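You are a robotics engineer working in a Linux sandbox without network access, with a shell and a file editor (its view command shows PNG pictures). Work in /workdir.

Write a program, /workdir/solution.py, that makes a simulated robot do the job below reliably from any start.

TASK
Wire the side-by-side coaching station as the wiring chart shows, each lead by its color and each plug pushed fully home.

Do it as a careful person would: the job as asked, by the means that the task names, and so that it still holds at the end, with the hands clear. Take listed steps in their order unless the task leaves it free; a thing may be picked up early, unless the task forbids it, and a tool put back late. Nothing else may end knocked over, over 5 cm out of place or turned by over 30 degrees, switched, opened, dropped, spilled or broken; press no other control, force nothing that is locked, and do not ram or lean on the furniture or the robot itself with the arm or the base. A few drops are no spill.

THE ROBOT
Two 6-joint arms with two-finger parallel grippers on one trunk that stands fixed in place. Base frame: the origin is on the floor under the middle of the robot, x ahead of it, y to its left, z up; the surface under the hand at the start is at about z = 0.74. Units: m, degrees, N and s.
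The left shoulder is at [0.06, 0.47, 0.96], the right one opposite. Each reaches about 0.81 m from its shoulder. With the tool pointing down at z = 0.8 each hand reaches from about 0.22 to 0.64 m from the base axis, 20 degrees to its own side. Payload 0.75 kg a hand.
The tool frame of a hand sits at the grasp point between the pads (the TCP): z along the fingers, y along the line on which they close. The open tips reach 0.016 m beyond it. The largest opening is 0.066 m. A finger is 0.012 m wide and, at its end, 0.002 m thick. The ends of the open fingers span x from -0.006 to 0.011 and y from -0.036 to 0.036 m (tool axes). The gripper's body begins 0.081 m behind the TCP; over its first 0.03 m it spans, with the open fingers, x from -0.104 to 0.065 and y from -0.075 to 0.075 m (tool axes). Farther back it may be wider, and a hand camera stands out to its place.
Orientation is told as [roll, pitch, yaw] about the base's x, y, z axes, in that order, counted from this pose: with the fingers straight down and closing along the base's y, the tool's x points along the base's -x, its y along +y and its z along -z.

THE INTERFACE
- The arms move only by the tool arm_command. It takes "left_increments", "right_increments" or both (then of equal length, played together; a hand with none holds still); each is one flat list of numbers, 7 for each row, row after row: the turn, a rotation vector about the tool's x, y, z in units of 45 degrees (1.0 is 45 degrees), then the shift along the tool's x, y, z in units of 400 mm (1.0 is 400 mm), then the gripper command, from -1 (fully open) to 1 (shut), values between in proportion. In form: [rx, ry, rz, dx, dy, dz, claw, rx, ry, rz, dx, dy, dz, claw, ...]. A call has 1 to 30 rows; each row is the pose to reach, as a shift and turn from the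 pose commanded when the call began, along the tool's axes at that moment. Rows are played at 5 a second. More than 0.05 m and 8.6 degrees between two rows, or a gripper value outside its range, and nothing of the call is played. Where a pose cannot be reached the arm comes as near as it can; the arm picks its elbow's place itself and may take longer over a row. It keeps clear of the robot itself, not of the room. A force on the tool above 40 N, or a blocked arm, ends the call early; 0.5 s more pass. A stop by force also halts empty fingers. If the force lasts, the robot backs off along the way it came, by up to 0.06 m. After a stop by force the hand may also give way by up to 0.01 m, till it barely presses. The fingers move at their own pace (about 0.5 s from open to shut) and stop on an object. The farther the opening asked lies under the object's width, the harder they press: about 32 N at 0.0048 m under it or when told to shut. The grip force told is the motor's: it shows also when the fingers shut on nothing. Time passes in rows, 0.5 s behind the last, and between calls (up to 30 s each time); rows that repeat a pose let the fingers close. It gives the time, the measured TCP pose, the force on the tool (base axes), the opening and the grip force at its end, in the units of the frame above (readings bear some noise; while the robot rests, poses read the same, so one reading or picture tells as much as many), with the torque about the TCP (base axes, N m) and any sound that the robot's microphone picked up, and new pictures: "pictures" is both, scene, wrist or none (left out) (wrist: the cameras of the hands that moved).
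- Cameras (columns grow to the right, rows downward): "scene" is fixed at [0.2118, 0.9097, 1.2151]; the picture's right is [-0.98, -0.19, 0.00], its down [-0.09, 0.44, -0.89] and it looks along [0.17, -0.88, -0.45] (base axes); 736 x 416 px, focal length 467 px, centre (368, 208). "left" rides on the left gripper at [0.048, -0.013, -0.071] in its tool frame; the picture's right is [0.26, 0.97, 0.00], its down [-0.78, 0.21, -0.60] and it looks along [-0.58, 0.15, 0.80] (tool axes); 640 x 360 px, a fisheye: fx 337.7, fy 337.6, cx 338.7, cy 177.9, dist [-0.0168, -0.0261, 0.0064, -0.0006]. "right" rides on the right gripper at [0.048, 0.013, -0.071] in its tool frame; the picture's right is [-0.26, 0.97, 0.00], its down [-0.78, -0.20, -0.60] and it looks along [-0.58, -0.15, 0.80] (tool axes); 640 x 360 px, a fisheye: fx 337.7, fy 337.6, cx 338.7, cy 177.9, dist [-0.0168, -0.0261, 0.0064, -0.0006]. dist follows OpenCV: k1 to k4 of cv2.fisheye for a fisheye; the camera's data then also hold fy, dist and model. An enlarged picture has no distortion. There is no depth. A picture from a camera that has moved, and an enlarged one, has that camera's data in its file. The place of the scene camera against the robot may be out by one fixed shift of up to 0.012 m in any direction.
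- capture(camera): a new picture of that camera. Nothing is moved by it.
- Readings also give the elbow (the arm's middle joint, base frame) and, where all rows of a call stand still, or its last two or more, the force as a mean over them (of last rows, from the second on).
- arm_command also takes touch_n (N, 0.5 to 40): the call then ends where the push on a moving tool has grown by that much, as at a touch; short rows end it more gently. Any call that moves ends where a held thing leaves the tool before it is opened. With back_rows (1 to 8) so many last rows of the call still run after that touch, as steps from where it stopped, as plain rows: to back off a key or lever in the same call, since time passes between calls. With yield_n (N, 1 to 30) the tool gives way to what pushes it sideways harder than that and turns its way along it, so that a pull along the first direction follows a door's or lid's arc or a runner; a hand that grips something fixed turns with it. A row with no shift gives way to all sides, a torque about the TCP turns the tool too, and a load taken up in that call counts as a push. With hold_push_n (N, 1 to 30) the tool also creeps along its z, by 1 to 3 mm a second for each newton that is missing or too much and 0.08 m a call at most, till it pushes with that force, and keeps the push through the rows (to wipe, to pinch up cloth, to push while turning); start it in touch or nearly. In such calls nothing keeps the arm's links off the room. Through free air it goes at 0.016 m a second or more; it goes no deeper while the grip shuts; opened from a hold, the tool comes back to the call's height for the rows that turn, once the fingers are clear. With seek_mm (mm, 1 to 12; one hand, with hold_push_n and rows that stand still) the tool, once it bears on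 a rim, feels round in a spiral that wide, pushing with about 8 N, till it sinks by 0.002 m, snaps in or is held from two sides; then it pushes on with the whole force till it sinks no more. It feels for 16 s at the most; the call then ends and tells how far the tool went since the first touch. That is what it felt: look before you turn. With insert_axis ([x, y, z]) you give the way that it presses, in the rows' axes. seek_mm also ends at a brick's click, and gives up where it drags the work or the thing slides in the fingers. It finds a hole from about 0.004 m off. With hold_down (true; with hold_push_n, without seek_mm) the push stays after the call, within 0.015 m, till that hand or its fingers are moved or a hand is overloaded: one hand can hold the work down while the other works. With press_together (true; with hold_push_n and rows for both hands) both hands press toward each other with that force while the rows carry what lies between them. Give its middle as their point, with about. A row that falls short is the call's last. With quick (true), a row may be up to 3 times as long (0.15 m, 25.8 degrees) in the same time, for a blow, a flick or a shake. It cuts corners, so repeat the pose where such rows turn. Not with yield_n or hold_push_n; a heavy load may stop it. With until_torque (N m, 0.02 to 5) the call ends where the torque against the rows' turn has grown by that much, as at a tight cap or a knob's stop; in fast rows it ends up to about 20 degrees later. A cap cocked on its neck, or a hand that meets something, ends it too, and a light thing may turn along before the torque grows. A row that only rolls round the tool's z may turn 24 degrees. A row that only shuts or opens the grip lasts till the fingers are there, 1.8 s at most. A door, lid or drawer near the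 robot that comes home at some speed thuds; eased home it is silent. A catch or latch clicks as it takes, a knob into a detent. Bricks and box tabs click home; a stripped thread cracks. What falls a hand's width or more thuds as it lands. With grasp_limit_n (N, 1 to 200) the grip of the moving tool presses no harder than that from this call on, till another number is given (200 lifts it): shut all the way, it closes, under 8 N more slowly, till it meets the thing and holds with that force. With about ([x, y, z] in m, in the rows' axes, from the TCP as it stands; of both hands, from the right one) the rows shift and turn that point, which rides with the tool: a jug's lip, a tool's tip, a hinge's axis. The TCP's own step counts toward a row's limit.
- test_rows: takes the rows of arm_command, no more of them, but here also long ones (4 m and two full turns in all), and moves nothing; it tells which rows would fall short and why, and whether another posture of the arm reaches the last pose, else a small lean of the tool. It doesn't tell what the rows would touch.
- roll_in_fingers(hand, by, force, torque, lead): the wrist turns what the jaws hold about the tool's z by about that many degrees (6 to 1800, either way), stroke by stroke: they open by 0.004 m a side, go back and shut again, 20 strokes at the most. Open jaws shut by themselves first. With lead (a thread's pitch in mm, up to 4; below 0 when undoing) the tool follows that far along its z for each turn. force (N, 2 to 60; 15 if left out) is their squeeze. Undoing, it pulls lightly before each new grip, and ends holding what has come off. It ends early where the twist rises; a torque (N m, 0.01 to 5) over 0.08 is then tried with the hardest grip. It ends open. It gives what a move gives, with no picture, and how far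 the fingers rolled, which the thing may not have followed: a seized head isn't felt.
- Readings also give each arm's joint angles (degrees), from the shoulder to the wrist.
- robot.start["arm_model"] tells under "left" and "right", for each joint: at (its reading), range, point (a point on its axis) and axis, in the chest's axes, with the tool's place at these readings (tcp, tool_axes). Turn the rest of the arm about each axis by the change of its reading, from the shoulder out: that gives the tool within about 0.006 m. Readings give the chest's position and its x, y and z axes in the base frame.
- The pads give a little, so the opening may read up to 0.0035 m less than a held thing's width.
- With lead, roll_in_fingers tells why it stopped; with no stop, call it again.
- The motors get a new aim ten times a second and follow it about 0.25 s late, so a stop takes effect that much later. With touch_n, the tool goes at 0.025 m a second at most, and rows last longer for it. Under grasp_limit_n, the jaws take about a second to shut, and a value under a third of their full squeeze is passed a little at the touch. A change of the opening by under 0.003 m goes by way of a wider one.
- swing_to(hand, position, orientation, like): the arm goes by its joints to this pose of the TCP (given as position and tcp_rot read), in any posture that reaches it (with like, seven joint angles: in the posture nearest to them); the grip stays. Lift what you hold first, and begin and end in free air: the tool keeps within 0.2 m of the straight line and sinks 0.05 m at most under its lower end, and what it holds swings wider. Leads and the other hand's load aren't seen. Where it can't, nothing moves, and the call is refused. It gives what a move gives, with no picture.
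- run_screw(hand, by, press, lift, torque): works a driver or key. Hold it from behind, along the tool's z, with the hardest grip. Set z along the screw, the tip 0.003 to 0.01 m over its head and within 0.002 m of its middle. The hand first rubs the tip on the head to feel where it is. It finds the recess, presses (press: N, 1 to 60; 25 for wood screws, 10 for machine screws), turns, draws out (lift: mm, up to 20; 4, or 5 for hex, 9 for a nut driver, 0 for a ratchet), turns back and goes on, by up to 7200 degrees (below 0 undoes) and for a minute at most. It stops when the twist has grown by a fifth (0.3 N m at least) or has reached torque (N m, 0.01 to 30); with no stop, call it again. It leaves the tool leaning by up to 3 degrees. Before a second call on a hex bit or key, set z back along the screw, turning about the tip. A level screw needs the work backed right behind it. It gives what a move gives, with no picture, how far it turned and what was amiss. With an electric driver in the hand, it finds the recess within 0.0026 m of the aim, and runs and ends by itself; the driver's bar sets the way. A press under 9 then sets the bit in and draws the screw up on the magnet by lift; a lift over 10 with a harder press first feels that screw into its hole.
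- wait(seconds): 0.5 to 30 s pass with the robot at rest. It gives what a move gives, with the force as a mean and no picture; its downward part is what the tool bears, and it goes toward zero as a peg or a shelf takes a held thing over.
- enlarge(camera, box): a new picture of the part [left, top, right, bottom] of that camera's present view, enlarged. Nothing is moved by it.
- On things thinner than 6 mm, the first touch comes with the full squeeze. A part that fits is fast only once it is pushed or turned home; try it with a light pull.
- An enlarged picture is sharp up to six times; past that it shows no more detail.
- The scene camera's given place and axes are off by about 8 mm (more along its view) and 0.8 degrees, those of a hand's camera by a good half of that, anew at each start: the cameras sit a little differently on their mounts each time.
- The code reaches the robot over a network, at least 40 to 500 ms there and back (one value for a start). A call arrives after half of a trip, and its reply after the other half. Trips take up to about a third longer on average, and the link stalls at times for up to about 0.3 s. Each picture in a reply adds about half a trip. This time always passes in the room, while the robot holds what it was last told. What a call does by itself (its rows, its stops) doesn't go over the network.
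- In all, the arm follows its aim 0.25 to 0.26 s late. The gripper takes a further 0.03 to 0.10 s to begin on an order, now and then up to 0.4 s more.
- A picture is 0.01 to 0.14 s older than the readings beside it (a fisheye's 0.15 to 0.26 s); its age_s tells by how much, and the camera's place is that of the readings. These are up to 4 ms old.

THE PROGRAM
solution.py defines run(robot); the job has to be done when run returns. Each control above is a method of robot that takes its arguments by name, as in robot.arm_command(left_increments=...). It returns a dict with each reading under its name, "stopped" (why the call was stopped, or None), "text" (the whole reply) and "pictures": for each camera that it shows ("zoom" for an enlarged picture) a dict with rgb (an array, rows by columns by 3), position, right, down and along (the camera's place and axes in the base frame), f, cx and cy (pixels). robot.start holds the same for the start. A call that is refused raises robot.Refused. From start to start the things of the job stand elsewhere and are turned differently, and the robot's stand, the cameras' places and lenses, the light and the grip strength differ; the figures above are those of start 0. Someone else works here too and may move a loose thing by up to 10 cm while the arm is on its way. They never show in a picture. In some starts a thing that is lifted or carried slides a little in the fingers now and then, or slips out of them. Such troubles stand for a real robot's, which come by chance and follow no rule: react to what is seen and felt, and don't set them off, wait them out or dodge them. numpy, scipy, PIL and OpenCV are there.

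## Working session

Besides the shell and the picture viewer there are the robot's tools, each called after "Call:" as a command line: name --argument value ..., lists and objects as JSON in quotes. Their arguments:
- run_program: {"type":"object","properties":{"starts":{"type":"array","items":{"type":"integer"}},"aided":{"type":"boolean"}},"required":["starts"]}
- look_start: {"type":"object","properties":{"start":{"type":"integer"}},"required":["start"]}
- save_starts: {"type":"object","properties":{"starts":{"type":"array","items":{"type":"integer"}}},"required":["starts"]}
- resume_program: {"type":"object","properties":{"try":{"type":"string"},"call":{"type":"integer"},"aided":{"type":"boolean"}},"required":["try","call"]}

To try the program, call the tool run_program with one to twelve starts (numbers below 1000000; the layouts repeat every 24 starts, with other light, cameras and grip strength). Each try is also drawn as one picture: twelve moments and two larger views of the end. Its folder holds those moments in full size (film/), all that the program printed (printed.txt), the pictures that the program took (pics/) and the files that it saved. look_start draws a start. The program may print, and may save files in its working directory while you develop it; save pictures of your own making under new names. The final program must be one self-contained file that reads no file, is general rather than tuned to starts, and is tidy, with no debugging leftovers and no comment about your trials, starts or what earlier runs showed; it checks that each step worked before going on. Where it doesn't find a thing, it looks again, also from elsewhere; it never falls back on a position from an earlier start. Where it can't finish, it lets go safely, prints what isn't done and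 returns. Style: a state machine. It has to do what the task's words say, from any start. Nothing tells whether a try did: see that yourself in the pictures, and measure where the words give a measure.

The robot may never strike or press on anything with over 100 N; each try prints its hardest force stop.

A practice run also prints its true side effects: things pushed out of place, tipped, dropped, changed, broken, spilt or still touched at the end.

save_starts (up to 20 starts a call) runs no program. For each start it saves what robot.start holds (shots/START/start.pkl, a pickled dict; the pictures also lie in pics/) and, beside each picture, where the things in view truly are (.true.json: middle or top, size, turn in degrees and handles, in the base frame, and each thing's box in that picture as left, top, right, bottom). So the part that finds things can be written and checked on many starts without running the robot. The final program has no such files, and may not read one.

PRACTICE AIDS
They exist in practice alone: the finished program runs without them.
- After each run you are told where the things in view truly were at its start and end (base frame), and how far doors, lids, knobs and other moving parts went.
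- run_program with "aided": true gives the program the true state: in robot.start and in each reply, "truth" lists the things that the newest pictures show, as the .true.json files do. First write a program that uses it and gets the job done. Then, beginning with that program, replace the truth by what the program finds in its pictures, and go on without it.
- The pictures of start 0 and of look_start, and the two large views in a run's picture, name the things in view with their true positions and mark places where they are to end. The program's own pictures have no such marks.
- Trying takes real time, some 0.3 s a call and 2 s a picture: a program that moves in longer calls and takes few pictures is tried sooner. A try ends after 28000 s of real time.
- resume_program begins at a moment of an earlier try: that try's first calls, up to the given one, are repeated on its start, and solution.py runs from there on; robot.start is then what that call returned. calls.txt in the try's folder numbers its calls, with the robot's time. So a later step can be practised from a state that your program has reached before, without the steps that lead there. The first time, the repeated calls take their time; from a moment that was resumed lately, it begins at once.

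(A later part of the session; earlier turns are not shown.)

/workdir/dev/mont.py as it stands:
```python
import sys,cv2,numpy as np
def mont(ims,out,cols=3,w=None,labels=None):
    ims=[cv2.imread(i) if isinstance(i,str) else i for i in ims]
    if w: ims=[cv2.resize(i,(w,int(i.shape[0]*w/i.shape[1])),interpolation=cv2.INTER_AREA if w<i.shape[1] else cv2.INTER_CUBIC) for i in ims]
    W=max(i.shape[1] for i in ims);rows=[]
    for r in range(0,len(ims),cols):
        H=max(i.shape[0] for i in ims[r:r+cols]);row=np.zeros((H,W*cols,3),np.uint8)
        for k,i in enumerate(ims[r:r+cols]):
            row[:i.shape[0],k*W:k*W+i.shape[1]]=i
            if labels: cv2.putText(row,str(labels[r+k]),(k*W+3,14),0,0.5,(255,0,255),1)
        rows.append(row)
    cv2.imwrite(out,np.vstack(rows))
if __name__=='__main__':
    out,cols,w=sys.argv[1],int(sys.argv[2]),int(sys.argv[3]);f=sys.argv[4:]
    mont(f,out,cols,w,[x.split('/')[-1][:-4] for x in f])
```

```bash
cd /workdir; sed -n 1400,1606p solution.py
```

```text
        self.failed = []  # plugs as they lay when a try at taking them failed
        self.random, self.whim = np.random.default_rng(0), 0.0  # whim: how much chance varies the choice of grasp
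        self.clutter = np.full(self.CELLS, 0.3, np.float32)
        self.cells = np.dstack([np.moveaxis(np.indices(self.CELLS), 0, -1) + self.CORNER + 0.5, np.full(self.CELLS, 2.0)])

    def update(self, view, colours):
        """Takes over what the view shows: the clutter, and the loose plugs of these colours."""
        seen = view.shows_well(self.cells)
        things = np.max([view.likeness(colour) * (SHADOW_OR_THING if colour == "black" else 1) for colour in SHAPES], axis=0)
        self.clutter[seen] = sample(things, view.project(self.cells[seen]))
        view.built = view.built | view.cover([part.at(Pose(p=socket.centre)) for socket, colour in self.seated.items()
                                              for part in SHAPES[colour].parts(colour)], 3.0)
        found = [plug for colour in colours for plug in find_plugs(view, colour)]

        def same(new, old, within):
            return new.colour == old.colour and view.apart(new.middle, old.middle) < within

        def outdated(old):
            body = old.pose(grid(range(-34, 0, 4), (-2, 2), (0,)))
            gone = view.shows_well(body).all() and sample(view.likeness(old.colour), view.project(body)).mean() < 0.2
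            return gone or any(same(new, old, 12) and (new.score > old.score - 0.1 or not same(new, old, 7)) for new in found)

        for new in found:
            new.over = new.over.union(*[old.over for old in self.loose if same(new, old, 7)])
        kept = [old for old in self.loose if not outdated(old)]
        self.loose = kept + [new for new in found if not any(same(new, old, 12) for old in kept)]
        return found

    def close_look(self, view, expected):
        """Takes over a close view of a plug or a piece of cable, and returns that as the view shows it."""
        self.forget(expected)
        found = self.update(view, [expected.colour])
        if expected.shape is CORD:
            return sharpened(view, refit(view, expected, spread((0, 0, 4), (1, 5.5, 0))), spread(0.5, 0.4))
        near = [plug for plug in found if view.apart(plug.middle, expected.middle) < 25]
        if not any(view.apart(plug.pose.p, expected.pose.p) < 8 for plug in near):
            near.append(expected)
        plug = max((judged(view, lying_plug(view, guess)) for guess in near),
                   key=lambda plug: plug.score - view.apart(plug.middle, expected.middle) / 100)
        self.loose = [other for other in self.loose if other.colour != plug.colour or view.apart(other.middle, plug.middle) > 10] + [plug]
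        return plug

    def failures(self, plug):
        return sum(plug.is_at(other, 15) for other in self.failed)

    def trust(self, plug):
        return min(plug.score, 0.65) - 0.05 * self.failures(plug) * (plug.score < 0.6)

    def unplugged(self, colour):
        return 2 - list(self.seated.values()).count(colour)

    def plugs(self, colour, least=0.3):
        """The likeliest loose plugs of a lead."""
        likely = [plug for plug in self.loose if plug.colour == colour and self.trust(plug) > least]
        return sorted(likely, key=self.trust, reverse=True)[:self.unplugged(colour)]

    def anchors(self, colour):
        """Where the lead is plugged in."""
        return [socket.centre for socket, seated in self.seated.items() if seated == colour]

    def all_found(self, colour):
        return len(self.plugs(colour, 0.45)) == self.unplugged(colour)

    def buries(self, socket, plugs):
        """How much a plug in this socket would stand in the way of taking these loose ones."""
        return sum(ramp(abs(plug.middle[1] - socket.y), 45, 20) * ramp(plug.middle[0], -150, -50) for plug in plugs)

    def forget(self, plug):
        self.loose = [other for other in self.loose if not plug.is_at(other, 8)]

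    def litter(self, points):
        """The share of these places on the table that something covers."""
        return sample(self.clutter, (points[:, :2] - self.CORNER)[:, ::-1], 1.0).mean()

    def beside(self, plug, along, width):
        """The share of two strips, either side of a plug at this place along it, that something covers."""
        strip = grid(along + np.arange(-7, 7), plug.across / 2 + np.arange(2, width), (0,))
        places = plug.footprint(np.vstack([strip, strip * (1, -1, 1)]))
        others = [other.footprint.inv(places) + BODY_LENGTH / 2 * X for other in self.loose if other.score > 0.5 and not plug.is_at(other, 10)]
        return max([self.litter(places)] + [np.all(abs(local) < (15, 7, 1), axis=1).mean() for local in others])

    def in_the_way(self, plug):
        """How much lies where the fingers would close on a plug, at the best place along it, and that place."""
        return min((self.beside(plug, x, 9) + abs(x - GRIP_AT) / 40, x) for x in GRIP_AT + np.arange(-3, 3))

    def clearance(self, pose, opening):
        """The hand's distance from the devices, the chart's side of the table and the seated plugs."""
        boxes = [[(150, -450, 0), (500, 450, 300)]]
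        for part in DEVICES:
            low, high = part.points.min(axis=0), part.points.max(axis=0)
            boxes += [[low, (*high[:2], (2 * DEVICE_HEIGHT + high[2]) / 3)], [low + 30 * X, high + 10 * Z]]
        boxes += [socket.centre + [(-40, -7, -6), (0, 7, 6)] for socket in self.seated]
        low, high = np.array(boxes, float).transpose(1, 0, 2)[:, :, None]
        points = pose(hand_points(round(opening)))
        points = points[points[:, 0] > -60]
        return np.linalg.norm(points - np.clip(points, low, high), axis=2).min(initial=20)

    def grasp_cost(self, grasp):
        upper_finger = (grasp.width + 3) * abs(np.sin(grasp.roll))
        if abs(grasp.squaring) > 31 * DEG or upper_finger > grasp.plug.middle[2] + grasp.plug.span(Z) / 2 - 1:
            return np.inf
        pose = grasp.pose(JAW_ROOM)
        cost = grasp.arm.strain(pose)
        if cost == np.inf or pose(np.vstack(HAND))[:, 2].min() < 5:
            return np.inf
        room = min(self.clearance(pose, grasp.width + JAW_ROOM), self.clearance(grasp.hover, 44))
        if room < 2 or grasp.arm.strain(grasp.hover) == np.inf:
            return np.inf
        cost += self.whim * self.random.random() + (grasp.squaring / (24 * DEG)) ** 4
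        return cost + 2 * ramp(room, 9, 2) + (grasp.roll / (18 * DEG)) ** 2 + abs(grasp.lean - LEANS[0]) / (30 * DEG)

    def direct_grasp(self, arms, plug, socket, rolls=ROLLS):
        """The easiest grasp with which the same hand can also put the plug into the socket, or None."""
        grasps, rolls = [], [roll for roll in rolls if plug.shape.round or abs(roll - plug.roll) < 45 * DEG]
        for arm, lean in product(arms, LEANS):
            strain = entry_strain(arm, socket, lean)
            for roll in rolls if strain < np.inf else ():
                grasps.append(Grasp(arm, plug, lean, roll))
                grasps[-1].cost = 1.5 * strain + 0.4 * (lean < LEANS[0]) + self.grasp_cost(grasps[-1])
        return min((grasp for grasp in grasps if grasp.cost < np.inf), key=lambda grasp: grasp.cost, default=None)

    def any_grasp(self, arms, plug):
        """The easiest grasp for moving the plug on the table, or None."""
        grasps = [Grasp(arm, plug, *how) for arm in arms for how in product(np.radians([22, 0, 38, -20]), ROLLS, (False, True))]
        turned = plug.shape is CORD and plug.pose.R[0, 0] < -0.3
        for grasp in grasps:
            grasp.cost = self.grasp_cost(grasp) + (grasp.backward != turned)
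        return min((grasp for grasp in grasps if grasp.cost < np.inf), key=lambda grasp: grasp.cost, default=None)

    def tows(self, arms, path, colour, tow):
        """Ways (cost, grasp, tow) of gripping a cable along this path; `tow` holds for the path's start."""
        options = []
        for length, piece in list(cord_pieces(path, colour))[:50:2]:
            hindrance = self.in_the_way(piece)[0] + 0.2 * self.failures(piece)
            if hindrance < 0.2 + 0.25 * self.whim and len(options) < 5 and (grasp := self.any_grasp(arms, piece)):
                options.append((grasp.cost + 12 * hindrance + length / 30, grasp, replace(tow, length=tow.length + length)))
        return options

    def set_down(self, arm, pose, held):
        """The pose lowered till the fingertips or what they hold all but touch the table, or None if it is awkward."""
        points = np.vstack([hand_points(round(arm.gap + 6)), held.points])
        pose = pose.shifted((2.5 - pose(points)[:, 2].min()) * Z)
        return pose if arm.strain(pose) < 1.2 and self.clearance(pose, 30) > 8 and pose(held.middle)[2] < 30 else None

    def resting_place(self, arms, arm, held, socket, roll):
        """The tool's pose that lays the held plug, rolled, on a bare spot from which it can be plugged in."""
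        now, anchors = arm.pose @ held.pose, self.anchors(held.colour)
        spots = [Pose(turn(heading * DEG * Z), (x, y, held.shape.height / 2))
                 for x, y, heading in product(range(-135, -50, 25), range(-420, 440, 30), range(-90, 181, 30))]

        def trouble(spot):
            taut = any(np.linalg.norm(spot.p - anchor) > 300 for anchor in anchors)
            way = np.linalg.norm(spot.p - now.p) + 1.5 * abs(spot.p[1] - socket.y) + 2 * shove(now, spot.p)
            turning = abs(wrap(spot.heading - now.heading)) + 0.8 * abs(spot.heading)
            return 10 * taut + 12 * self.litter(spot(AROUND_PLUG)) + way / 300 + turning / 3

        easiest = 1.5 * min(entry_strain(taker, socket, lean) for taker, lean in product(arms, LEANS))
        fallback = None
        for spot in sorted(spots, key=trouble)[:400]:
            pose = self.set_down(arm, spot @ Pose(turn(roll * X)) @ held.pose.inv, held)
            grasp = pose and self.direct_grasp(arms, replace(held, pose=spot), socket, (0,))
            if grasp and grasp.cost < easiest + 2 + self.whim:
                return pose
            fallback = fallback or pose
        return fallback

    def stretching_place(self, arm, held, socket):
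        """The tool's pose that holds a plug up and away from the devices, as far as its lead allows, or None."""
        spots = grid((-150, -110), socket.y + np.arange(-150, 151, 50), (150, 200, 250))
        anchors = self.anchors(held.colour) or [socket.centre]
        stretch = np.linalg.norm(spots - anchors[0], axis=1)
        order = np.argsort(np.where(stretch < 360, -stretch, stretch) + 60 * self.random.random(len(spots)))
        poses = (Pose(p=spot) @ held.pose.inv for spot in spots[order])
        return next((pose for pose in poses if arm.strain(pose) < 1.5), None)

    def towing_poses(self, arm, held, tow, spots):
        """The tool's poses with the held cable at these spots, first those that draw its plug onto a bare place in the open."""
        now = arm.pose @ held.pose
        for anchor in (end - 60 * X for end in self.anchors(held.colour)):
            slack = max(CORD_LENGTH - tow.length - 40, np.linalg.norm(now.p - anchor))
            spots = spots[np.linalg.norm(spots - anchor, axis=1) <= slack]

        def trouble(spot):
            drawn, landing = np.linalg.norm(spot - tow.end) - tow.length, tow.landing(spot)
            outside = max(abs(landing[0] + 130) - 45, 0) + max(tow.least - drawn, 0)
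            litter = self.litter(landing + AROUND_PLUG) + 0.3 * self.litter(spot + AROUND_PLUG)
            return outside / 20 + 6 * litter + np.linalg.norm(spot - now.p) / 120

        for spot in sorted(spots, key=trouble)[:100]:
            swing = wrap(np.arctan2(*(tow.end - spot)[1::-1]) - now.heading)
            for share in (0.7, 0.35, 0):
                yield Pose(turn((now.heading + share * swing) * Z), spot) @ held.pose.inv

    def towing_place(self, arm, held, tow):
        """The tool's pose that lays the held cable down so that its plug is drawn into the open, or None."""
        poses = self.towing_poses(arm, held, tow, grid(range(-200, -50, 20), range(-480, 500, 20), (2,)))
        return next(filter(None, (self.set_down(arm, pose, held) for pose in poses)), None)

    def hauling_place(self, arm, held, tow):
        """The tool's pose that raises the held cable so that its plug is drawn straight in from the table's edge, or None."""
        spots = grid(range(-160, 21, 20), arm.pose.p[1] + np.arange(-60, 61, 30), np.linspace(35, max(0.8 * tow.length, 40), 6))
        poses = self.towing_poses(arm, held, tow, spots)
        return next((pose for pose in poses if arm.strain(pose) < 1.5 and self.clearance(pose, 30) > 15), None)


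# ---------------------------------------------------------------- the job
```

Call:
run_program --starts '[116,117,118,119,120,121,122,123,124,125,126,127]'

```text
start 116: the program ran to its end; ended at 582 s after 340 calls; force stops 0; side effects: none; picture: runs/028_start116/film.png
truly, at the start (base frame, m): green lead middle [0.287, 0.212, 0.743]; green plug middle [0.283, 0.347, 0.746], turned -8.0 degrees; green plug middle [0.33, 0.34, 0.746], turned -8.0 degrees; black lead middle [0.266, -0.03, 0.742]; black plug middle [0.312, 0.097, 0.746], turned -30.0 degrees; black plug middle [0.353, 0.072, 0.746], turned -30.0 degrees; white lead middle [0.282, -0.327, 0.742]; white plug middle [0.303, -0.196, 0.745], turned -19.0 degrees; white plug middle [0.348, -0.212, 0.745], turned -19.0 degrees; yellow lead middle [0.458, 0.339, 0.743]; yellow plug middle [0.505, 0.466, 0.746], turned -30.0 degrees; yellow plug middle [0.546, 0.441, 0.746], turned -30.0 degrees; red lead middle [0.422, -0.158, 0.743]; red plug middle [0.453, -0.034, 0.746], turned -11.0 degrees; red plug middle [0.5, -0.043, 0.746], turned -11.0 degrees; blue lead middle [0.424, -0.37, 0.743]
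truly, at the end (base frame, m): green lead middle [0.393, 0.263, 0.754]; green plug middle [0.519, 0.355, 0.768], turned -89.0 degrees; green plug middle [0.519, 0.175, 0.768], turned -90.0 degrees; black lead middle [0.388, 0.006, 0.753]; black plug middle [0.518, 0.055, 0.769], turned -90.0 degrees; black plug middle [0.518, -0.035, 0.768], turned -90.0 degrees; white lead middle [0.399, -0.3, 0.754]; white plug middle [0.516, -0.241, 0.768], turned -89.0 degrees; white plug middle [0.516, -0.315, 0.768], turned -90.0 degrees; yellow lead middle [0.389, 0.199, 0.752]; yellow plug middle [0.519, 0.26, 0.768], turned -90.0 degrees; yellow plug middle [0.519, 0.135, 0.768], turned -90.0 degrees; red lead middle [0.412, -0.047, 0.753]; red plug middle [0.519, 0.095, 0.768], turned -90.0 degrees; red plug middle [0.519, -0.199, 0.768], turned -90.0 degrees; blue lead middle [0.403, -0.233, 0.753]
All plugs are home.

start 117: the program ran to its end; ended at 2441 s after 1228 calls; force stops 0; side effects: none; picture: runs/028_start117/film.png
truly, at the start (base frame, m): green lead middle [0.257, 0.301, 0.743]; green plug middle [0.184, 0.415, 0.746], turned 22.0 degrees; green plug middle [0.228, 0.433, 0.746], turned 22.0 degrees; black lead middle [0.32, -0.031, 0.743]; black plug middle [0.223, 0.061, 0.746], turned 36.0 degrees; black plug middle [0.262, 0.09, 0.746], turned 36.0 degrees; white lead middle [0.251, -0.332, 0.742]; white plug middle [0.206, -0.207, 0.745], turned 9.0 degrees; white plug middle [0.253, -0.199, 0.745], turned 9.0 degrees; yellow lead middle [0.397, 0.363, 0.743]; yellow plug middle [0.362, 0.492, 0.746], turned 8.0 degrees; yellow plug middle [0.409, 0.499, 0.746], turned 8.0 degrees; red lead middle [0.384, -0.05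, 0.744]; red plug middle [0.337, 0.073, 0.746], turned 15.0 degrees; red plug middle [0.383, 0.086, 0.746], turned 15.0 degrees; blue lead middle [0.32, -0.304, 0.743]
truly, at the end (base frame, m): green lead middle [0.294, 0.309, 0.751]; green plug middle [0.419, 0.405, 0.768], turned -90.0 degrees; green plug middle [0.419, 0.225, 0.768], turned -90.0 degrees; black lead middle [0.288, 0.058, 0.753]; black plug middle [0.419, 0.105, 0.768], turned -90.0 degrees; black plug middle [0.419, 0.015, 0.768], turned -90.0 degrees; white lead middle [0.239, -0.18, 0.743]; white plug middle [0.11, -0.111, 0.637], turned 49.0 degrees; white plug middle [0.416, -0.265, 0.767], turned -90.0 degrees; yellow lead middle [0.293, 0.231, 0.75]; yellow plug middle [0.419, 0.31, 0.768], turned -89.0 degrees; yellow plug middle [0.419, 0.185, 0.768], turned -90.0 degrees; red lead middle [0.366, -0.002, 0.76]; red plug middle [0.419, 0.145, 0.768], turned -90.0 degrees; red plug middle [0.419, -0.149, 0.768], turned -90.0 degrees; blue lead middle [0.317, -0.153, 0.752]
green lead: a plug cannot be gripped where it lies
white lead: a plug cannot be gripped where it lies
white lead: a plug is out of sight
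white lead: a plug is out of sight
white lead: a plug is out of sight
white lead: a plug is out of sight
white lead: a plug cannot be gripped where it lies
white lead: a plug is out of sight
white lead: a plug is out of sight
white lead: a plug is out of sight
white lead: a plug is out of sight
white lead: a plug is out of sight
white lead: a plug is out of sight
white lead: a plug is out of sight
white lead: a plug is out of sight
white lead: a plug is out of sight
white lead: a plug is out of sight
white lead: a plug is out of sight
white lead: a plug is out of sight
white lead: a plug is out of sight
white lead: a plug is out of sight
white lead: a plug is out of sight
white lead: a plug is out of sight
white lead: a plug is out of sight
white lead: a plug is out of sight
white lead: a plug is out of sight
white lead: a plug is out of sight
white lead: a plug is out of sight
white lead: a plug is out of sight
white lead: a plug is out of sight
white lead: a plug is out of sight
white lead: a plug is out of sight
white lead: a plug is out of sight
blue lead: the plug is not fully home
blue lead: the plug is not fully home
white lead: the plug is not fully home
yellow lead: the plug is not fully home
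Not done, or not seen done: white lead into recorder USB

start 118: the program ran to its end; ended at 616 s after 337 calls; force stops 0; side effects: none; picture: runs/028_start118/film.png
truly, at the start (base frame, m): green lead middle [0.433, 0.318, 0.743]; green plug middle [0.441, 0.463, 0.746], turned -14.0 degrees; green plug middle [0.48, 0.429, 0.746], turned 0.0 degrees; black lead middle [0.388, -0.132, 0.758]; black plug middle [0.421, -0.043, 0.746], turned 3.0 degrees; black plug middle [0.469, -0.041, 0.746], turned 3.0 degrees; white lead middle [0.331, -0.309, 0.742]; white plug middle [0.309, -0.178, 0.745], turned -1.0 degrees; white plug middle [0.357, -0.179, 0.745], turned -1.0 degrees; yellow lead middle [0.468, 0.217, 0.744]; yellow plug middle [0.436, 0.349, 0.746], turned 2.0 degrees; yellow plug middle [0.487, 0.35, 0.746], turned 2.0 degrees; red lead middle [0.436, -0.03, 0.743]; red plug middle [0.457, 0.066, 0.746], turned 22.0 degrees; red plug middle [0.502, 0.084, 0.746], turned 22.0 degrees; blue lead middle [0.455, -0.365, 0.743]
truly, at the end (base frame, m): green lead middle [0.393, 0.263, 0.754]; green plug middle [0.519, 0.355, 0.768], turned -90.0 degrees; green plug middle [0.519, 0.175, 0.768], turned -90.0 degrees; black lead middle [0.395, 0.02, 0.761]; black plug middle [0.518, 0.055, 0.768], turned -90.0 degrees; black plug middle [0.518, -0.035, 0.768], turned -90.0 degrees; white lead middle [0.387, -0.284, 0.753]; white plug middle [0.516, -0.241, 0.768], turned -90.0 degrees; white plug middle [0.516, -0.315, 0.768], turned -90.0 degrees; yellow lead middle [0.389, 0.196, 0.752]; yellow plug middle [0.519, 0.26, 0.768], turned -90.0 degrees; yellow plug middle [0.519, 0.135, 0.768], turned -90.0 degrees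; red lead middle [0.419, -0.038, 0.756]; red plug middle [0.519, 0.095, 0.768], turned -89.0 degrees; red plug middle [0.519, -0.199, 0.768], turned -90.0 degrees; blue lead middle [0.403, -0.234, 0.753]
blue lead: the plug is not fully home
All plugs are home.

start 119: the program ran to its end; ended at 547 s after 307 calls; force stops 0; side effects: none; picture: runs/028_start119/film.png
truly, at the start (base frame, m): green lead middle [0.29, 0.166, 0.743]; green plug middle [0.302, 0.3, 0.746], turned -15.0 degrees; green plug middle [0.348, 0.288, 0.746], turned -15.0 degrees; black lead middle [0.338, -0.213, 0.751]; black plug middle [0.317, -0.129, 0.746], turned 28.0 degrees; black plug middle [0.36, -0.106, 0.746], turned 28.0 degrees; white lead middle [0.288, -0.414, 0.742]; white plug middle [0.304, -0.283, 0.745], turned -17.0 degrees; white plug middle [0.35, -0.297, 0.745], turned -17.0 degrees; yellow lead middle [0.475, 0.13, 0.743]; yellow plug middle [0.398, 0.238, 0.746], turned 29.0 degrees; yellow plug middle [0.44, 0.261, 0.746], turned 29.0 degrees; red lead middle [0.417, -0.175, 0.743]; red plug middle [0.404, -0.041, 0.746], turned -5.0 degrees; red plug middle [0.452, -0.045, 0.746], turned -5.0 degrees; blue lead middle [0.454, -0.466, 0.743]
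truly, at the end (base frame, m): green lead middle [0.43, 0.139, 0.76]; green plug middle [0.519, 0.255, 0.768], turned -89.0 degrees; green plug middle [0.519, 0.075, 0.768], turned -91.0 degrees; black lead middle [0.431, -0.147, 0.759]; black plug middle [0.518, -0.045, 0.768], turned -90.0 degrees; black plug middle [0.518, -0.135, 0.768], turned -89.0 degrees; white lead middle [0.413, -0.424, 0.752]; white plug middle [0.517, -0.341, 0.768], turned -90.0 degrees; white plug middle [0.516, -0.415, 0.768], turned -90.0 degrees; yellow lead middle [0.393, 0.096, 0.756]; yellow plug middle [0.519, 0.16, 0.768], turned -90.0 degrees; yellow plug middle [0.519, 0.035, 0.768], turned -90.0 degrees; red lead middle [0.412, -0.149, 0.752]; red plug middle [0.519, -0.005, 0.768], turned -90.0 degrees; red plug middle [0.519, -0.299, 0.768], turned -91.0 degrees; blue lead middle [0.445, -0.356, 0.782]
All plugs are home.

start 120: the program ran to its end; ended at 718 s after 342 calls; force stops 0; side effects: none; picture: runs/028_start120/film.png
truly, at the start (base frame, m): green lead middle [0.347, 0.335, 0.745]; green plug middle [0.285, 0.452, 0.746], turned 20.0 degrees; green plug middle [0.33, 0.469, 0.746], turned 20.0 degrees; black lead middle [0.317, -0.029, 0.743]; black plug middle [0.319, 0.103, 0.746], turned -6.0 degrees; black plug middle [0.367, 0.098, 0.746], turned -6.0 degrees; white lead middle [0.388, -0.444, 0.742]; white plug middle [0.37, -0.313, 0.745], turned -3.0 degrees; white plug middle [0.418, -0.315, 0.745], turned -3.0 degrees; yellow lead middle [0.276, 0.208, 0.743]; yellow plug middle [0.273, 0.343, 0.746], turned -9.0 degrees; yellow plug middle [0.32, 0.335, 0.746], turned -9.0 degrees; red lead middle [0.353,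 -0.101, 0.749]; red plug middle [0.35, -0.021, 0.746], turned 2.0 degrees; red plug middle [0.398, -0.019, 0.746], turned 2.0 degrees; blue lead middle [0.338, -0.366, 0.746]
truly, at the end (base frame, m): green lead middle [0.343, 0.261, 0.752]; green plug middle [0.469, 0.355, 0.768], turned -89.0 degrees; green plug middle [0.469, 0.175, 0.768], turned -90.0 degrees; black lead middle [0.377, -0.041, 0.756]; black plug middle [0.469, 0.055, 0.768], turned -90.0 degrees; black plug middle [0.468, -0.035, 0.768], turned -90.0 degrees; white lead middle [0.338, -0.284, 0.752]; white plug middle [0.466, -0.241, 0.768], turned -90.0 degrees; white plug middle [0.466, -0.315, 0.768], turned -90.0 degrees; yellow lead middle [0.339, 0.195, 0.754]; yellow plug middle [0.469, 0.26, 0.768], turned -90.0 degrees; yellow plug middle [0.469, 0.135, 0.768], turned -90.0 degrees; red lead middle [0.394, -0.039, 0.759]; red plug middle [0.469, 0.095, 0.768], turned -89.0 degrees; red plug middle [0.469, -0.199, 0.768], turned -91.0 degrees; blue lead middle [0.353, -0.23, 0.757]
All plugs are home.

start 121: the program ran to its end; ended at 654 s after 342 calls; force stops 1, the hardest at 40 N; side effects: none; picture: runs/028_start121/film.png
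truly, at the start (base frame, m): green lead middle [0.385, 0.365, 0.743]; green plug middle [0.425, 0.493, 0.746], turned -27.0 degrees; green plug middle [0.467, 0.471, 0.746], turned -27.0 degrees; black lead middle [0.297, -0.13, 0.741]; black plug middle [0.34, -0.003, 0.746], turned -29.0 degrees; black plug middle [0.382, -0.026, 0.746], turned -29.0 degrees; white lead middle [0.325, -0.328, 0.742]; white plug middle [0.355, -0.199, 0.745], turned -24.0 degrees; white plug middle [0.399, -0.218, 0.745], turned -24.0 degrees; yellow lead middle [0.502, 0.234, 0.743]; yellow plug middle [0.478, 0.367, 0.746], turned 0.0 degrees; yellow plug middle [0.526, 0.368, 0.746], turned 0.0 degrees; red lead middle [0.416, -0.039, 0.743]; red plug middle [0.446, 0.093, 0.746], turned -23.0 degrees; red plug middle [0.49, 0.074, 0.746], turned -23.0 degrees; blue lead middle [0.513, -0.352, 0.743]
truly, at the end (base frame, m): green lead middle [0.443, 0.264, 0.753]; green plug middle [0.569, 0.355, 0.768], turned -90.0 degrees; green plug middle [0.569, 0.175, 0.768], turned -90.0 degrees; black lead middle [0.437, 0.015, 0.753]; black plug middle [0.568, 0.055, 0.769], turned -90.0 degrees; black plug middle [0.568, -0.034, 0.768], turned -93.0 degrees; white lead middle [0.438, -0.287, 0.752]; white plug middle [0.566, -0.241, 0.768], turned -90.0 degrees; white plug middle [0.566, -0.315, 0.768], turned -90.0 degrees; yellow lead middle [0.475, 0.142, 0.751]; yellow plug middle [0.569, 0.26, 0.768], turned -90.0 degrees; yellow plug middle [0.569, 0.135, 0.768], turned -90.0 degrees; red lead middle [0.461, -0.053, 0.753]; red plug middle [0.569, 0.095, 0.768], turned -90.0 degrees; red plug middle [0.569, -0.199, 0.768], turned -91.0 degrees; blue lead middle [0.453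, -0.229, 0.752]
red lead: it is not where it was seen
black lead: the fingers shut on nothing
black lead: the plug is not fully home
All plugs are home.

start 122: the program ran to its end; ended at 1090 s after 480 calls; force stops 0; side effects: none; picture: runs/028_start122/film.png
truly, at the start (base frame, m): green lead middle [0.261, 0.278, 0.742]; green plug middle [0.29, 0.41, 0.746], turned -23.0 degrees; green plug middle [0.334, 0.391, 0.746], turned -23.0 degrees; black lead middle [0.358, -0.03, 0.743]; black plug middle [0.311, 0.096, 0.746], turned 10.0 degrees; black plug middle [0.358, 0.104, 0.746], turned 10.0 degrees; white lead middle [0.262, -0.327, 0.742]; white plug middle [0.274, -0.195, 0.745], turned -15.0 degrees; white plug middle [0.32, -0.207, 0.745], turned -15.0 degrees; yellow lead middle [0.268, 0.132, 0.743]; yellow plug middle [0.273, 0.267, 0.746], turned -11.0 degrees; yellow plug middle [0.322, 0.257, 0.746], turned -13.0 degrees; red lead middle [0.489, -0.123, 0.743]; red plug middle [0.44, -0.006, 0.746], turned 24.0 degrees; red plug middle [0.483, 0.014, 0.746], turned 24.0 degrees; blue lead middle [0.402, -0.232, 0.743]
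truly, at the end (base frame, m): green lead middle [0.414, 0.229, 0.754]; green plug middle [0.519, 0.355, 0.768], turned -89.0 degrees; green plug middle [0.519, 0.175, 0.768], turned -90.0 degrees; black lead middle [0.388, 0.007, 0.753]; black plug middle [0.518, 0.055, 0.768], turned -90.0 degrees; black plug middle [0.518, -0.035, 0.768], turned -90.0 degrees; white lead middle [0.411, -0.325, 0.752]; white plug middle [0.517, -0.241, 0.768], turned -90.0 degrees; white plug middle [0.517, -0.315, 0.768], turned -90.0 degrees; yellow lead middle [0.389, 0.196, 0.755]; yellow plug middle [0.519, 0.26, 0.768], turned -88.0 degrees; yellow plug middle [0.519, 0.135, 0.768], turned -90.0 degrees; red lead middle [0.45, -0.097, 0.757]; red plug middle [0.519, 0.094, 0.768], turned -88.0 degrees; red plug middle [0.519, -0.199, 0.768], turned -90.0 degrees; blue lead middle [0.423, -0.217, 0.754]
yellow lead: it is not where it was seen
yellow lead: the plug does not go in as it is held
yellow lead: it is not where it was seen
yellow lead: it is not where it was seen
yellow lead: a plug cannot be gripped where it lies
yellow lead: the plug slipped out
yellow lead: it is not where it was seen
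yellow lead: a plug cannot be gripped where it lies
All plugs are home.

start 123: the program ran to its end; ended at 651 s after 325 calls; force stops 0; side effects: none; picture: runs/028_start123/film.png
truly, at the start (base frame, m): green lead middle [0.349, 0.452, 0.743]; green plug middle [0.39, 0.58, 0.746], turned -28.0 degrees; green plug middle [0.433, 0.558, 0.746], turned -28.0 degrees; black lead middle [0.349, 0.007, 0.744]; black plug middle [0.279, 0.126, 0.746], turned 19.0 degrees; black plug middle [0.327, 0.136, 0.746], turned 22.0 degrees; white lead middle [0.277, -0.254, 0.742]; white plug middle [0.31, -0.126, 0.745], turned -25.0 degrees; white plug middle [0.353, -0.146, 0.745], turned -25.0 degrees; yellow lead middle [0.505, 0.433, 0.743]; yellow plug middle [0.51, 0.535, 0.746], turned 26.0 degrees; yellow plug middle [0.553, 0.556, 0.746], turned 26.0 degrees; red lead middle [0.38, -0.038, 0.748]; red plug middle [0.397, 0.094, 0.746], turned -10.0 degrees; red plug middle [0.437, 0.085, 0.746], turned -17.0 degrees; blue lead middle [0.396, -0.217, 0.743]
truly, at the end (base frame, m): green lead middle [0.393, 0.362, 0.752]; green plug middle [0.519, 0.455, 0.767], turned -90.0 degrees; green plug middle [0.519, 0.275, 0.768], turned -90.0 degrees; black lead middle [0.413, 0.081, 0.762]; black plug middle [0.519, 0.154, 0.768], turned -90.0 degrees; black plug middle [0.518, 0.065, 0.768], turned -90.0 degrees; white lead middle [0.388, -0.172, 0.753]; white plug middle [0.516, -0.141, 0.768], turned -90.0 degrees; white plug middle [0.516, -0.215, 0.768], turned -90.0 degrees; yellow lead middle [0.408, 0.334, 0.75]; yellow plug middle [0.519, 0.36, 0.768], turned -90.0 degrees; yellow plug middle [0.519, 0.235, 0.768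], turned -90.0 degrees; red lead middle [0.441, 0.046, 0.759]; red plug middle [0.519, 0.195, 0.768], turned -90.0 degrees; red plug middle [0.519, -0.099, 0.768], turned -90.0 degrees; blue lead middle [0.402, -0.13, 0.753]
yellow lead: the plug is not fully home
white lead: it is not where it was seen
white lead: it does not lie as it seemed to
white lead: it does not lie as it seemed to
white lead: it does not lie as it seemed to
white lead: it does not lie as it seemed to
white lead: it does not lie as it seemed to
All plugs are home.

start 124: the program ran to its end; ended at 589 s after 308 calls; force stops 0; side effects: none; picture: runs/028_start124/film.png
truly, at the start (base frame, m): green lead middle [0.523, 0.217, 0.743]; green plug middle [0.479, 0.345, 0.746], turned 9.0 degrees; green plug middle [0.526, 0.352, 0.746], turned 9.0 degrees; black lead middle [0.423, -0.032, 0.744]; black plug middle [0.376, 0.102, 0.746], turned 14.0 degrees; black plug middle [0.426, 0.094, 0.746], turned 15.0 degrees; white lead middle [0.34, -0.275, 0.742]; white plug middle [0.341, -0.142, 0.745], turned -6.0 degrees; white plug middle [0.367, -0.15, 0.745], turned -3.0 degrees; yellow lead middle [0.549, 0.408, 0.766]; yellow plug middle [0.475, 0.509, 0.746], turned 34.0 degrees; yellow plug middle [0.515, 0.536, 0.746], turned 34.0 degrees; red lead middle [0.491, -0.069, 0.743]; red plug middle [0.502, 0.055, 0.746], turned -20.0 degrees; red plug middle [0.546, 0.064, 0.746], turned -14.0 degrees; blue lead middle [0.455, -0.222, 0.743]
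truly, at the end (base frame, m): green lead middle [0.443, 0.364, 0.753]; green plug middle [0.569, 0.455, 0.768], turned -89.0 degrees; green plug middle [0.569, 0.275, 0.768], turned -90.0 degrees; black lead middle [0.438, 0.097, 0.755]; black plug middle [0.569, 0.155, 0.768], turned -90.0 degrees; black plug middle [0.568, 0.065, 0.768], turned -90.0 degrees; white lead middle [0.437, -0.183, 0.753]; white plug middle [0.566, -0.141, 0.768], turned -90.0 degrees; white plug middle [0.566, -0.215, 0.768], turned -90.0 degrees; yellow lead middle [0.548, 0.338, 0.761]; yellow plug middle [0.569, 0.36, 0.768], turned 90.0 degrees; yellow plug middle [0.569, 0.235, 0.768], turned -90.0 degrees; red lead middle [0.478, 0.044, 0.759]; red plug middle [0.569, 0.195, 0.768], turned -89.0 degrees; red plug middle [0.569, -0.099, 0.768], turned -90.0 degrees; blue lead middle [0.452, -0.132, 0.751]
All plugs are home.

start 125: the program ran to its end; ended at 655 s after 322 calls; force stops 0; side effects: none; picture: runs/028_start125/film.png
truly, at the start (base frame, m): green lead middle [0.286, 0.235, 0.744]; green plug middle [0.245, 0.365, 0.746], turned 7.0 degrees; green plug middle [0.293, 0.369, 0.746], turned 8.0 degrees; black lead middle [0.288, 0.024, 0.743]; black plug middle [0.247, 0.151, 0.746], turned 8.0 degrees; black plug middle [0.295, 0.159, 0.747], turned 7.0 degrees; white lead middle [0.293, -0.276, 0.742]; white plug middle [0.234, -0.157, 0.745], turned 16.0 degrees; white plug middle [0.281, -0.144, 0.745], turned 16.0 degrees; yellow lead middle [0.321, 0.325, 0.743]; yellow plug middle [0.327, 0.46, 0.746], turned -12.0 degrees; yellow plug middle [0.373, 0.45, 0.746], turned -13.0 degrees; red lead middle [0.381, -0.055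, 0.743]; red plug middle [0.363, 0.062, 0.746], turned 23.0 degrees; red plug middle [0.407, 0.08, 0.746], turned 23.0 degrees; blue lead middle [0.383, -0.262, 0.743]
truly, at the end (base frame, m): green lead middle [0.343, 0.363, 0.753]; green plug middle [0.469, 0.455, 0.768], turned -90.0 degrees; green plug middle [0.469, 0.275, 0.768], turned -90.0 degrees; black lead middle [0.338, 0.107, 0.754]; black plug middle [0.469, 0.155, 0.768], turned -90.0 degrees; black plug middle [0.468, 0.065, 0.768], turned -90.0 degrees; white lead middle [0.338, -0.184, 0.754]; white plug middle [0.466, -0.141, 0.769], turned -90.0 degrees; white plug middle [0.467, -0.215, 0.768], turned -90.0 degrees; yellow lead middle [0.339, 0.295, 0.751]; yellow plug middle [0.469, 0.36, 0.768], turned -90.0 degrees; yellow plug middle [0.469, 0.235, 0.768], turned -90.0 degrees; red lead middle [0.369, 0.055, 0.755]; red plug middle [0.469, 0.195, 0.768], turned -90.0 degrees; red plug middle [0.469, -0.099, 0.768], turned -90.0 degrees; blue lead middle [0.351, -0.13, 0.754]
All plugs are home.

start 126: the program ran to its end; ended at 774 s after 400 calls; force stops 0; side effects: none; picture: runs/028_start126/film.png
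truly, at the start (base frame, m): green lead middle [0.442, 0.394, 0.743]; green plug middle [0.43, 0.501, 0.746], turned 32.0 degrees; green plug middle [0.471, 0.526, 0.746], turned 32.0 degrees; black lead middle [0.374, -0.109, 0.743]; black plug middle [0.37, -0.011, 0.746], turned 24.0 degrees; black plug middle [0.414, 0.009, 0.746], turned 24.0 degrees; white lead middle [0.352, -0.339, 0.742]; white plug middle [0.342, -0.207, 0.745], turned -6.0 degrees; white plug middle [0.389, -0.212, 0.745], turned -6.0 degrees; yellow lead middle [0.53, 0.249, 0.743]; yellow plug middle [0.458, 0.36, 0.746], turned 28.0 degrees; yellow plug middle [0.5, 0.383, 0.746], turned 28.0 degrees; red lead middle [0.524, -0.051, 0.743]; red plug middle [0.502, 0.082, 0.746], turned -1.0 degrees; red plug middle [0.55, 0.081, 0.746], turned -1.0 degrees; blue lead middle [0.511, -0.276, 0.743]
truly, at the end (base frame, m): green lead middle [0.449, 0.337, 0.753]; green plug middle [0.569, 0.405, 0.768], turned -90.0 degrees; green plug middle [0.569, 0.225, 0.768], turned -90.0 degrees; black lead middle [0.495, 0.122, 0.759]; black plug middle [0.569, 0.104, 0.768], turned -90.0 degrees; black plug middle [0.568, 0.015, 0.768], turned -91.0 degrees; white lead middle [0.438, -0.233, 0.752]; white plug middle [0.566, -0.191, 0.768], turned -90.0 degrees; white plug middle [0.566, -0.265, 0.768], turned -90.0 degrees; yellow lead middle [0.44, 0.255, 0.751]; yellow plug middle [0.569, 0.31, 0.768], turned -90.0 degrees; yellow plug middle [0.569, 0.185, 0.768], turned -90.0 degrees; red lead middle [0.488, -0.002, 0.755]; red plug middle [0.569, -0.149, 0.768], turned -90.0 degrees; red plug middle [0.569, 0.145, 0.768], turned -90.0 degrees; blue lead middle [0.456, -0.186,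 0.753]
red lead: the fingers shut on nothing
red lead: the fingers shut on nothing
white lead: the plug is not held by its sides
All plugs are home.

start 127: the program ran to its end; ended at 797 s after 364 calls; force stops 1, the hardest at 40 N; side effects: none; picture: runs/028_start127/film.png
truly, at the start (base frame, m): green lead middle [0.347, 0.289, 0.743]; green plug middle [0.321, 0.418, 0.746], turned 3.0 degrees; green plug middle [0.366, 0.425, 0.746], turned -4.0 degrees; black lead middle [0.343, -0.049, 0.743]; black plug middle [0.307, 0.055, 0.746], turned 31.0 degrees; black plug middle [0.348, 0.08, 0.746], turned 31.0 degrees; white lead middle [0.286, -0.275, 0.742]; white plug middle [0.306, -0.143, 0.745], turned -19.0 degrees; white plug middle [0.352, -0.159, 0.745], turned -19.0 degrees; yellow lead middle [0.391, 0.283, 0.744]; yellow plug middle [0.42, 0.418, 0.746], turned -16.0 degrees; yellow plug middle [0.46, 0.395, 0.746], turned -22.0 degrees; red lead middle [0.495, 0.061, 0.743]; red plug middle [0.449, 0.184, 0.746], turned 19.0 degrees; red plug middle [0.495, 0.199, 0.746], turned 19.0 degrees; blue lead middle [0.424, -0.261, 0.743]
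truly, at the end (base frame, m): green lead middle [0.393, 0.362, 0.752]; green plug middle [0.519, 0.455, 0.768], turned -90.0 degrees; green plug middle [0.519, 0.275, 0.768], turned -90.0 degrees; black lead middle [0.402, 0.143, 0.752]; black plug middle [0.519, 0.155, 0.768], turned -90.0 degrees; black plug middle [0.519, 0.065, 0.768], turned -90.0 degrees; white lead middle [0.389, -0.193, 0.752]; white plug middle [0.516, -0.141, 0.768], turned -90.0 degrees; white plug middle [0.516, -0.215, 0.768], turned -90.0 degrees; yellow lead middle [0.389, 0.293, 0.751]; yellow plug middle [0.519, 0.36, 0.768], turned -90.0 degrees; yellow plug middle [0.519, 0.235, 0.768], turned -90.0 degrees; red lead middle [0.438, 0.047, 0.754]; red plug middle [0.519, -0.099, 0.768], turned -90.0 degrees; red plug middle [0.519, 0.195, 0.768], turned -89.0 degrees; blue lead middle [0.403, -0.133, 0.75]
blue lead: the plug is not fully home
All plugs are home.
```

View /workdir/runs/028_start117/film.png

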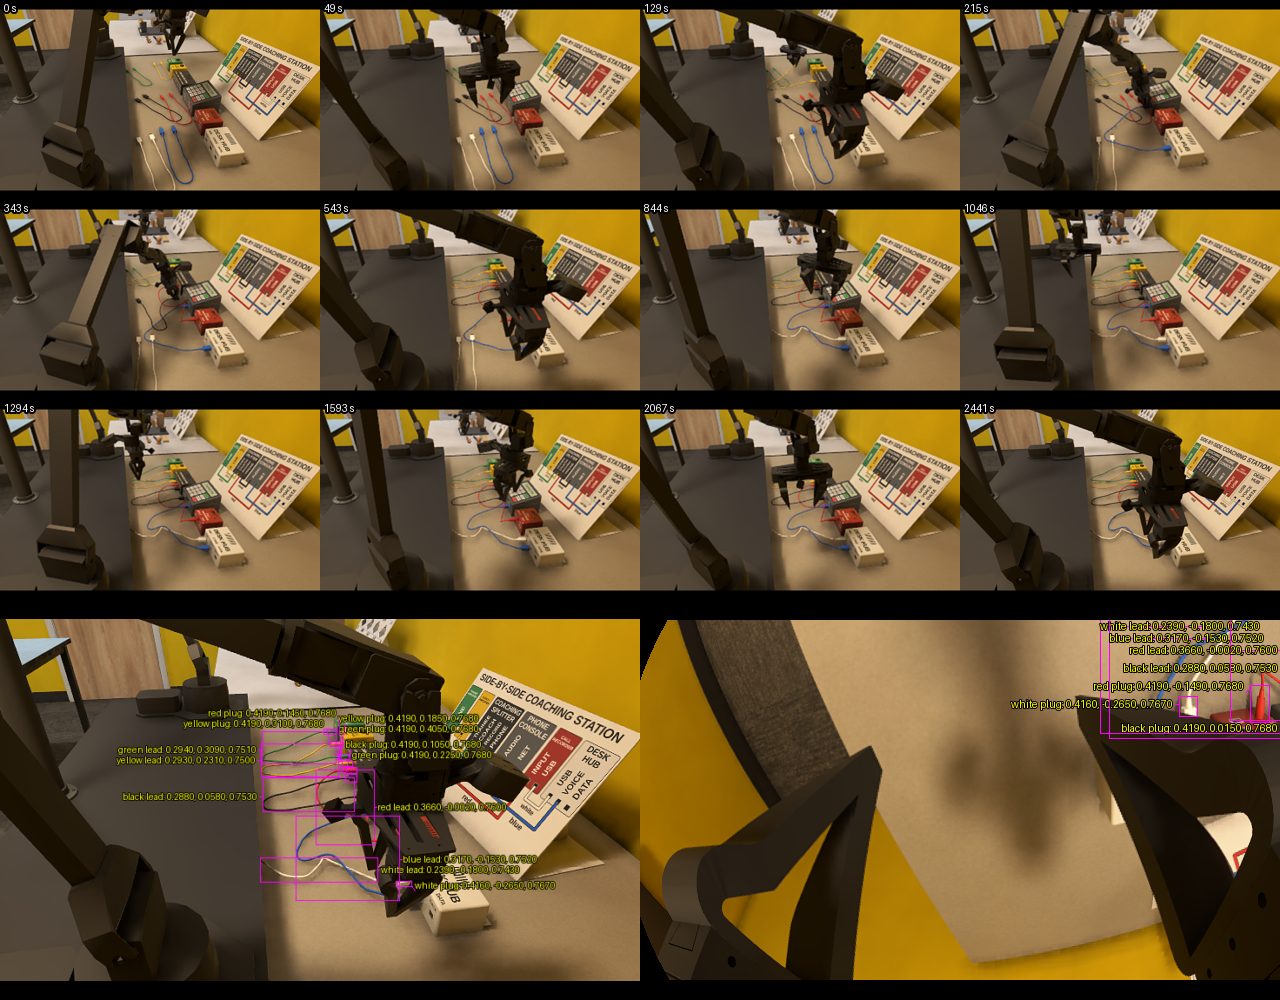

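```bash
cd /workdir; ls runs/028_start117 runs/028_start117/film; ls runs/028_start117/pics | wc -l; ls runs/028_start117/pics | head -8; cat dev/show.py; cat dev/util.py; cat dev/t17.py; head -5 runs/028_start117/calls.txt; cat runs/028_start117/pics/$(ls runs/028_start117/pics | grep json | sed -n 20p)
```

```text
runs/028_start117:
calls.txt
film
film.png
pics
printed.txt
solution.py

runs/028_start117/film:
00_0s.png
01_49s.png
02_129s.png
03_215s.png
04_343s.png
05_543s.png
06_844s.png
07_1046s.png
08_1294s.png
09_1593s.png
10_2067s.png
11_2441s.png
986
000_left.json
000_left.png
000_right.json
000_right.png
000_scene.json
000_scene.png
004_zoom.json
004_zoom.png
from util import *
cols,w=int(sys.argv[1]),int(sys.argv[2]);ims=[];L=[]
for a in sys.argv[3:]:
  if '_' in a: r=a;continue
  for n in range(int(a.split('-')[0]),int(a.split('-')[-1])+1):
    v=loadview(r,n);k=v.pixels_per_mm(v.pose((0,0,250)));im=draw(v,DEVICES,spacing=14/k,gamma=.75,col=(255,255,0))
    for i,(c,R,p) in enumerate(v.marks): draw(v,[q.at(Pose(R,p)) for q in (SHAPES[c].parts(c) if c in SHAPES else [Part('black',lathe((-12,2),(12,2)))])],im,(255,0,255),7/v.pixels_per_mm(p))
    ims.append(im[::-1,::-1].copy());L.append(n)
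mont(ims,'/workdir/v/a.png',cols,w,L)
import sys;sys.path.insert(0,'/workdir/dev')
from lib import *
import lib,pickle,glob,json,time
from mont import mont
np.set_printoptions(precision=2,suppress=True,linewidth=200)
def loadpic(f):
    j=json.load(open(f[:-4]+'.json'));j['rgb']=cv2.imread(f)[:,:,::-1].copy();return j
def campose(j): return Pose(Rotation.from_matrix(np.array([j['right'],j['down'],j['along']]).T).as_matrix(),np.array(j['position'])*1000)
MOUNT={'left':Pose(Rotation.from_matrix(np.array([[.256,.967,0],[-.775,.206,-.597],[-.577,.153,.802]]).T).as_matrix(),(48,-13,-71)),
 'right':Pose(Rotation.from_matrix(np.array([[-.256,.967,0],[-.775,-.206,-.597],[-.577,-.153,.802]]).T).as_matrix(),(48,13,-71))}
def draw(v,parts,im=None,col=(255,0,255),spacing=1,gamma=1):
    if im is None: im=(255*(v.rgb[:,:,::-1]/255)**gamma).astype('u1').copy()
    for c,p,n in v.outline(parts,spacing):
        for u in v.project(p): cv2.circle(im,tuple(np.int32((u-.5)*16)),10,col,-1,cv2.LINE_AA,4)
    return im
ST={0:(-.72,474.81,-14.83),17:(-1.01,579.58,30.16),21:(.03,430.31,36.85),8:(.09,483.96,-112.55),9:(-.2,529.04,38.52),6:(.37,582.14,41.86)}
def station(s): return Pose(turn(ST[s][0]*DEG*Z),(*ST[s][1:],740.2))
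def true_plugs(s):
    o={}
    for c in ('scene','left','right'):
        for t in json.load(open(f'/workdir/shots/{s%24}/pics/000_{c}.true.json'))['things']:
            if 'plug' in t['name']: o[tuple(t['centre'])]=t
    return list(o.values())
def rundir(r): return sorted(glob.glob(f'/workdir/runs/*{r}'))[-1]
def loadview(r,n):
    d=pickle.load(open(f'{rundir(r)}/view{n:03d}.pkl','rb'));d['rgb']=cv2.imdecode(d['png'],1);v=View(d,Pose(*d['pose']));v.hidden=cv2.imdecode(d['hidden'],0)
    v.tool=Pose(*d['tool']);v.gap=d['gap'];v.name=d['name'];v.q=d['q'];v.marks=d['marks'];v.number=n;return v
def loadtrace(r):
    o=[]
    with open(rundir(r)+'/trace.pkl','rb') as f:
        while f.peek(1): o.append(pickle.load(f))
    return o
def crop(v,p,size,n=380):
    u=v.project(p);k=n/(size*v.pixels_per_mm(p));A=np.array([[k,0,n/2-k*u[0]+k/2-.5],[0,k,n/2-k*u[1]+k/2-.5]])
    return View(dict(rgb=cv2.warpAffine(v.rgb,A,(n,n),flags=cv2.INTER_CUBIC),f=v.f*k,cx=n/2+k*(v.centre[0]-u[0]),cy=n/2+k*(v.centre[1]-u[1])),v.pose)
from util import *
ims=[];N=[]
lib.note=lambda *a:0
for r,ns in (('026_start111',(48,52,53,54,55,56,57,58,62,63,111,187,242)),('023_start93',range(70,76)),('022_start82',range(60,100,4))):
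  for n in ns:
    v=loadview(r,n);v.built=v.cover(DEVICES,2.)
    if v.f>560: continue
    im=v.rgb[:,:,::-1].copy();cs=''
    for col in SHAPES:
        path=cord_from_edge(v,col)
        if path is not None:
            cs+=' '+col
            for u in v.project(path): cv2.circle(im,tuple(np.int32(u)),3,(255,0,255),-1)
    for u in v.project(grid((-255,),range(-600,600,20),(0,))): cv2.circle(im,tuple(np.int32(u)),2,(255,255,0),-1)
    ims.append(im[::-1,::-1].copy());N.append(f'{r[9:]} {n}{cs}')
mont(ims[:24],'/workdir/v/a.png',6,310,N[:24])
1 3.6 s arm_command
2 5.3 s arm_command
3 5.4 s enlarge
4 6.1 s enlarge
5 9.1 s arm_command
{"position": [0.2838, -0.1533, 1.1677], "right": [-0.3911, 0.8974, 0.2044], "down": [0.2304, -0.1195, 0.9658], "along": [0.8911, 0.4248, -0.1601], "f": 389.5, "cx": 354.8, "cy": 388.0, "age_s": 0.239}
```

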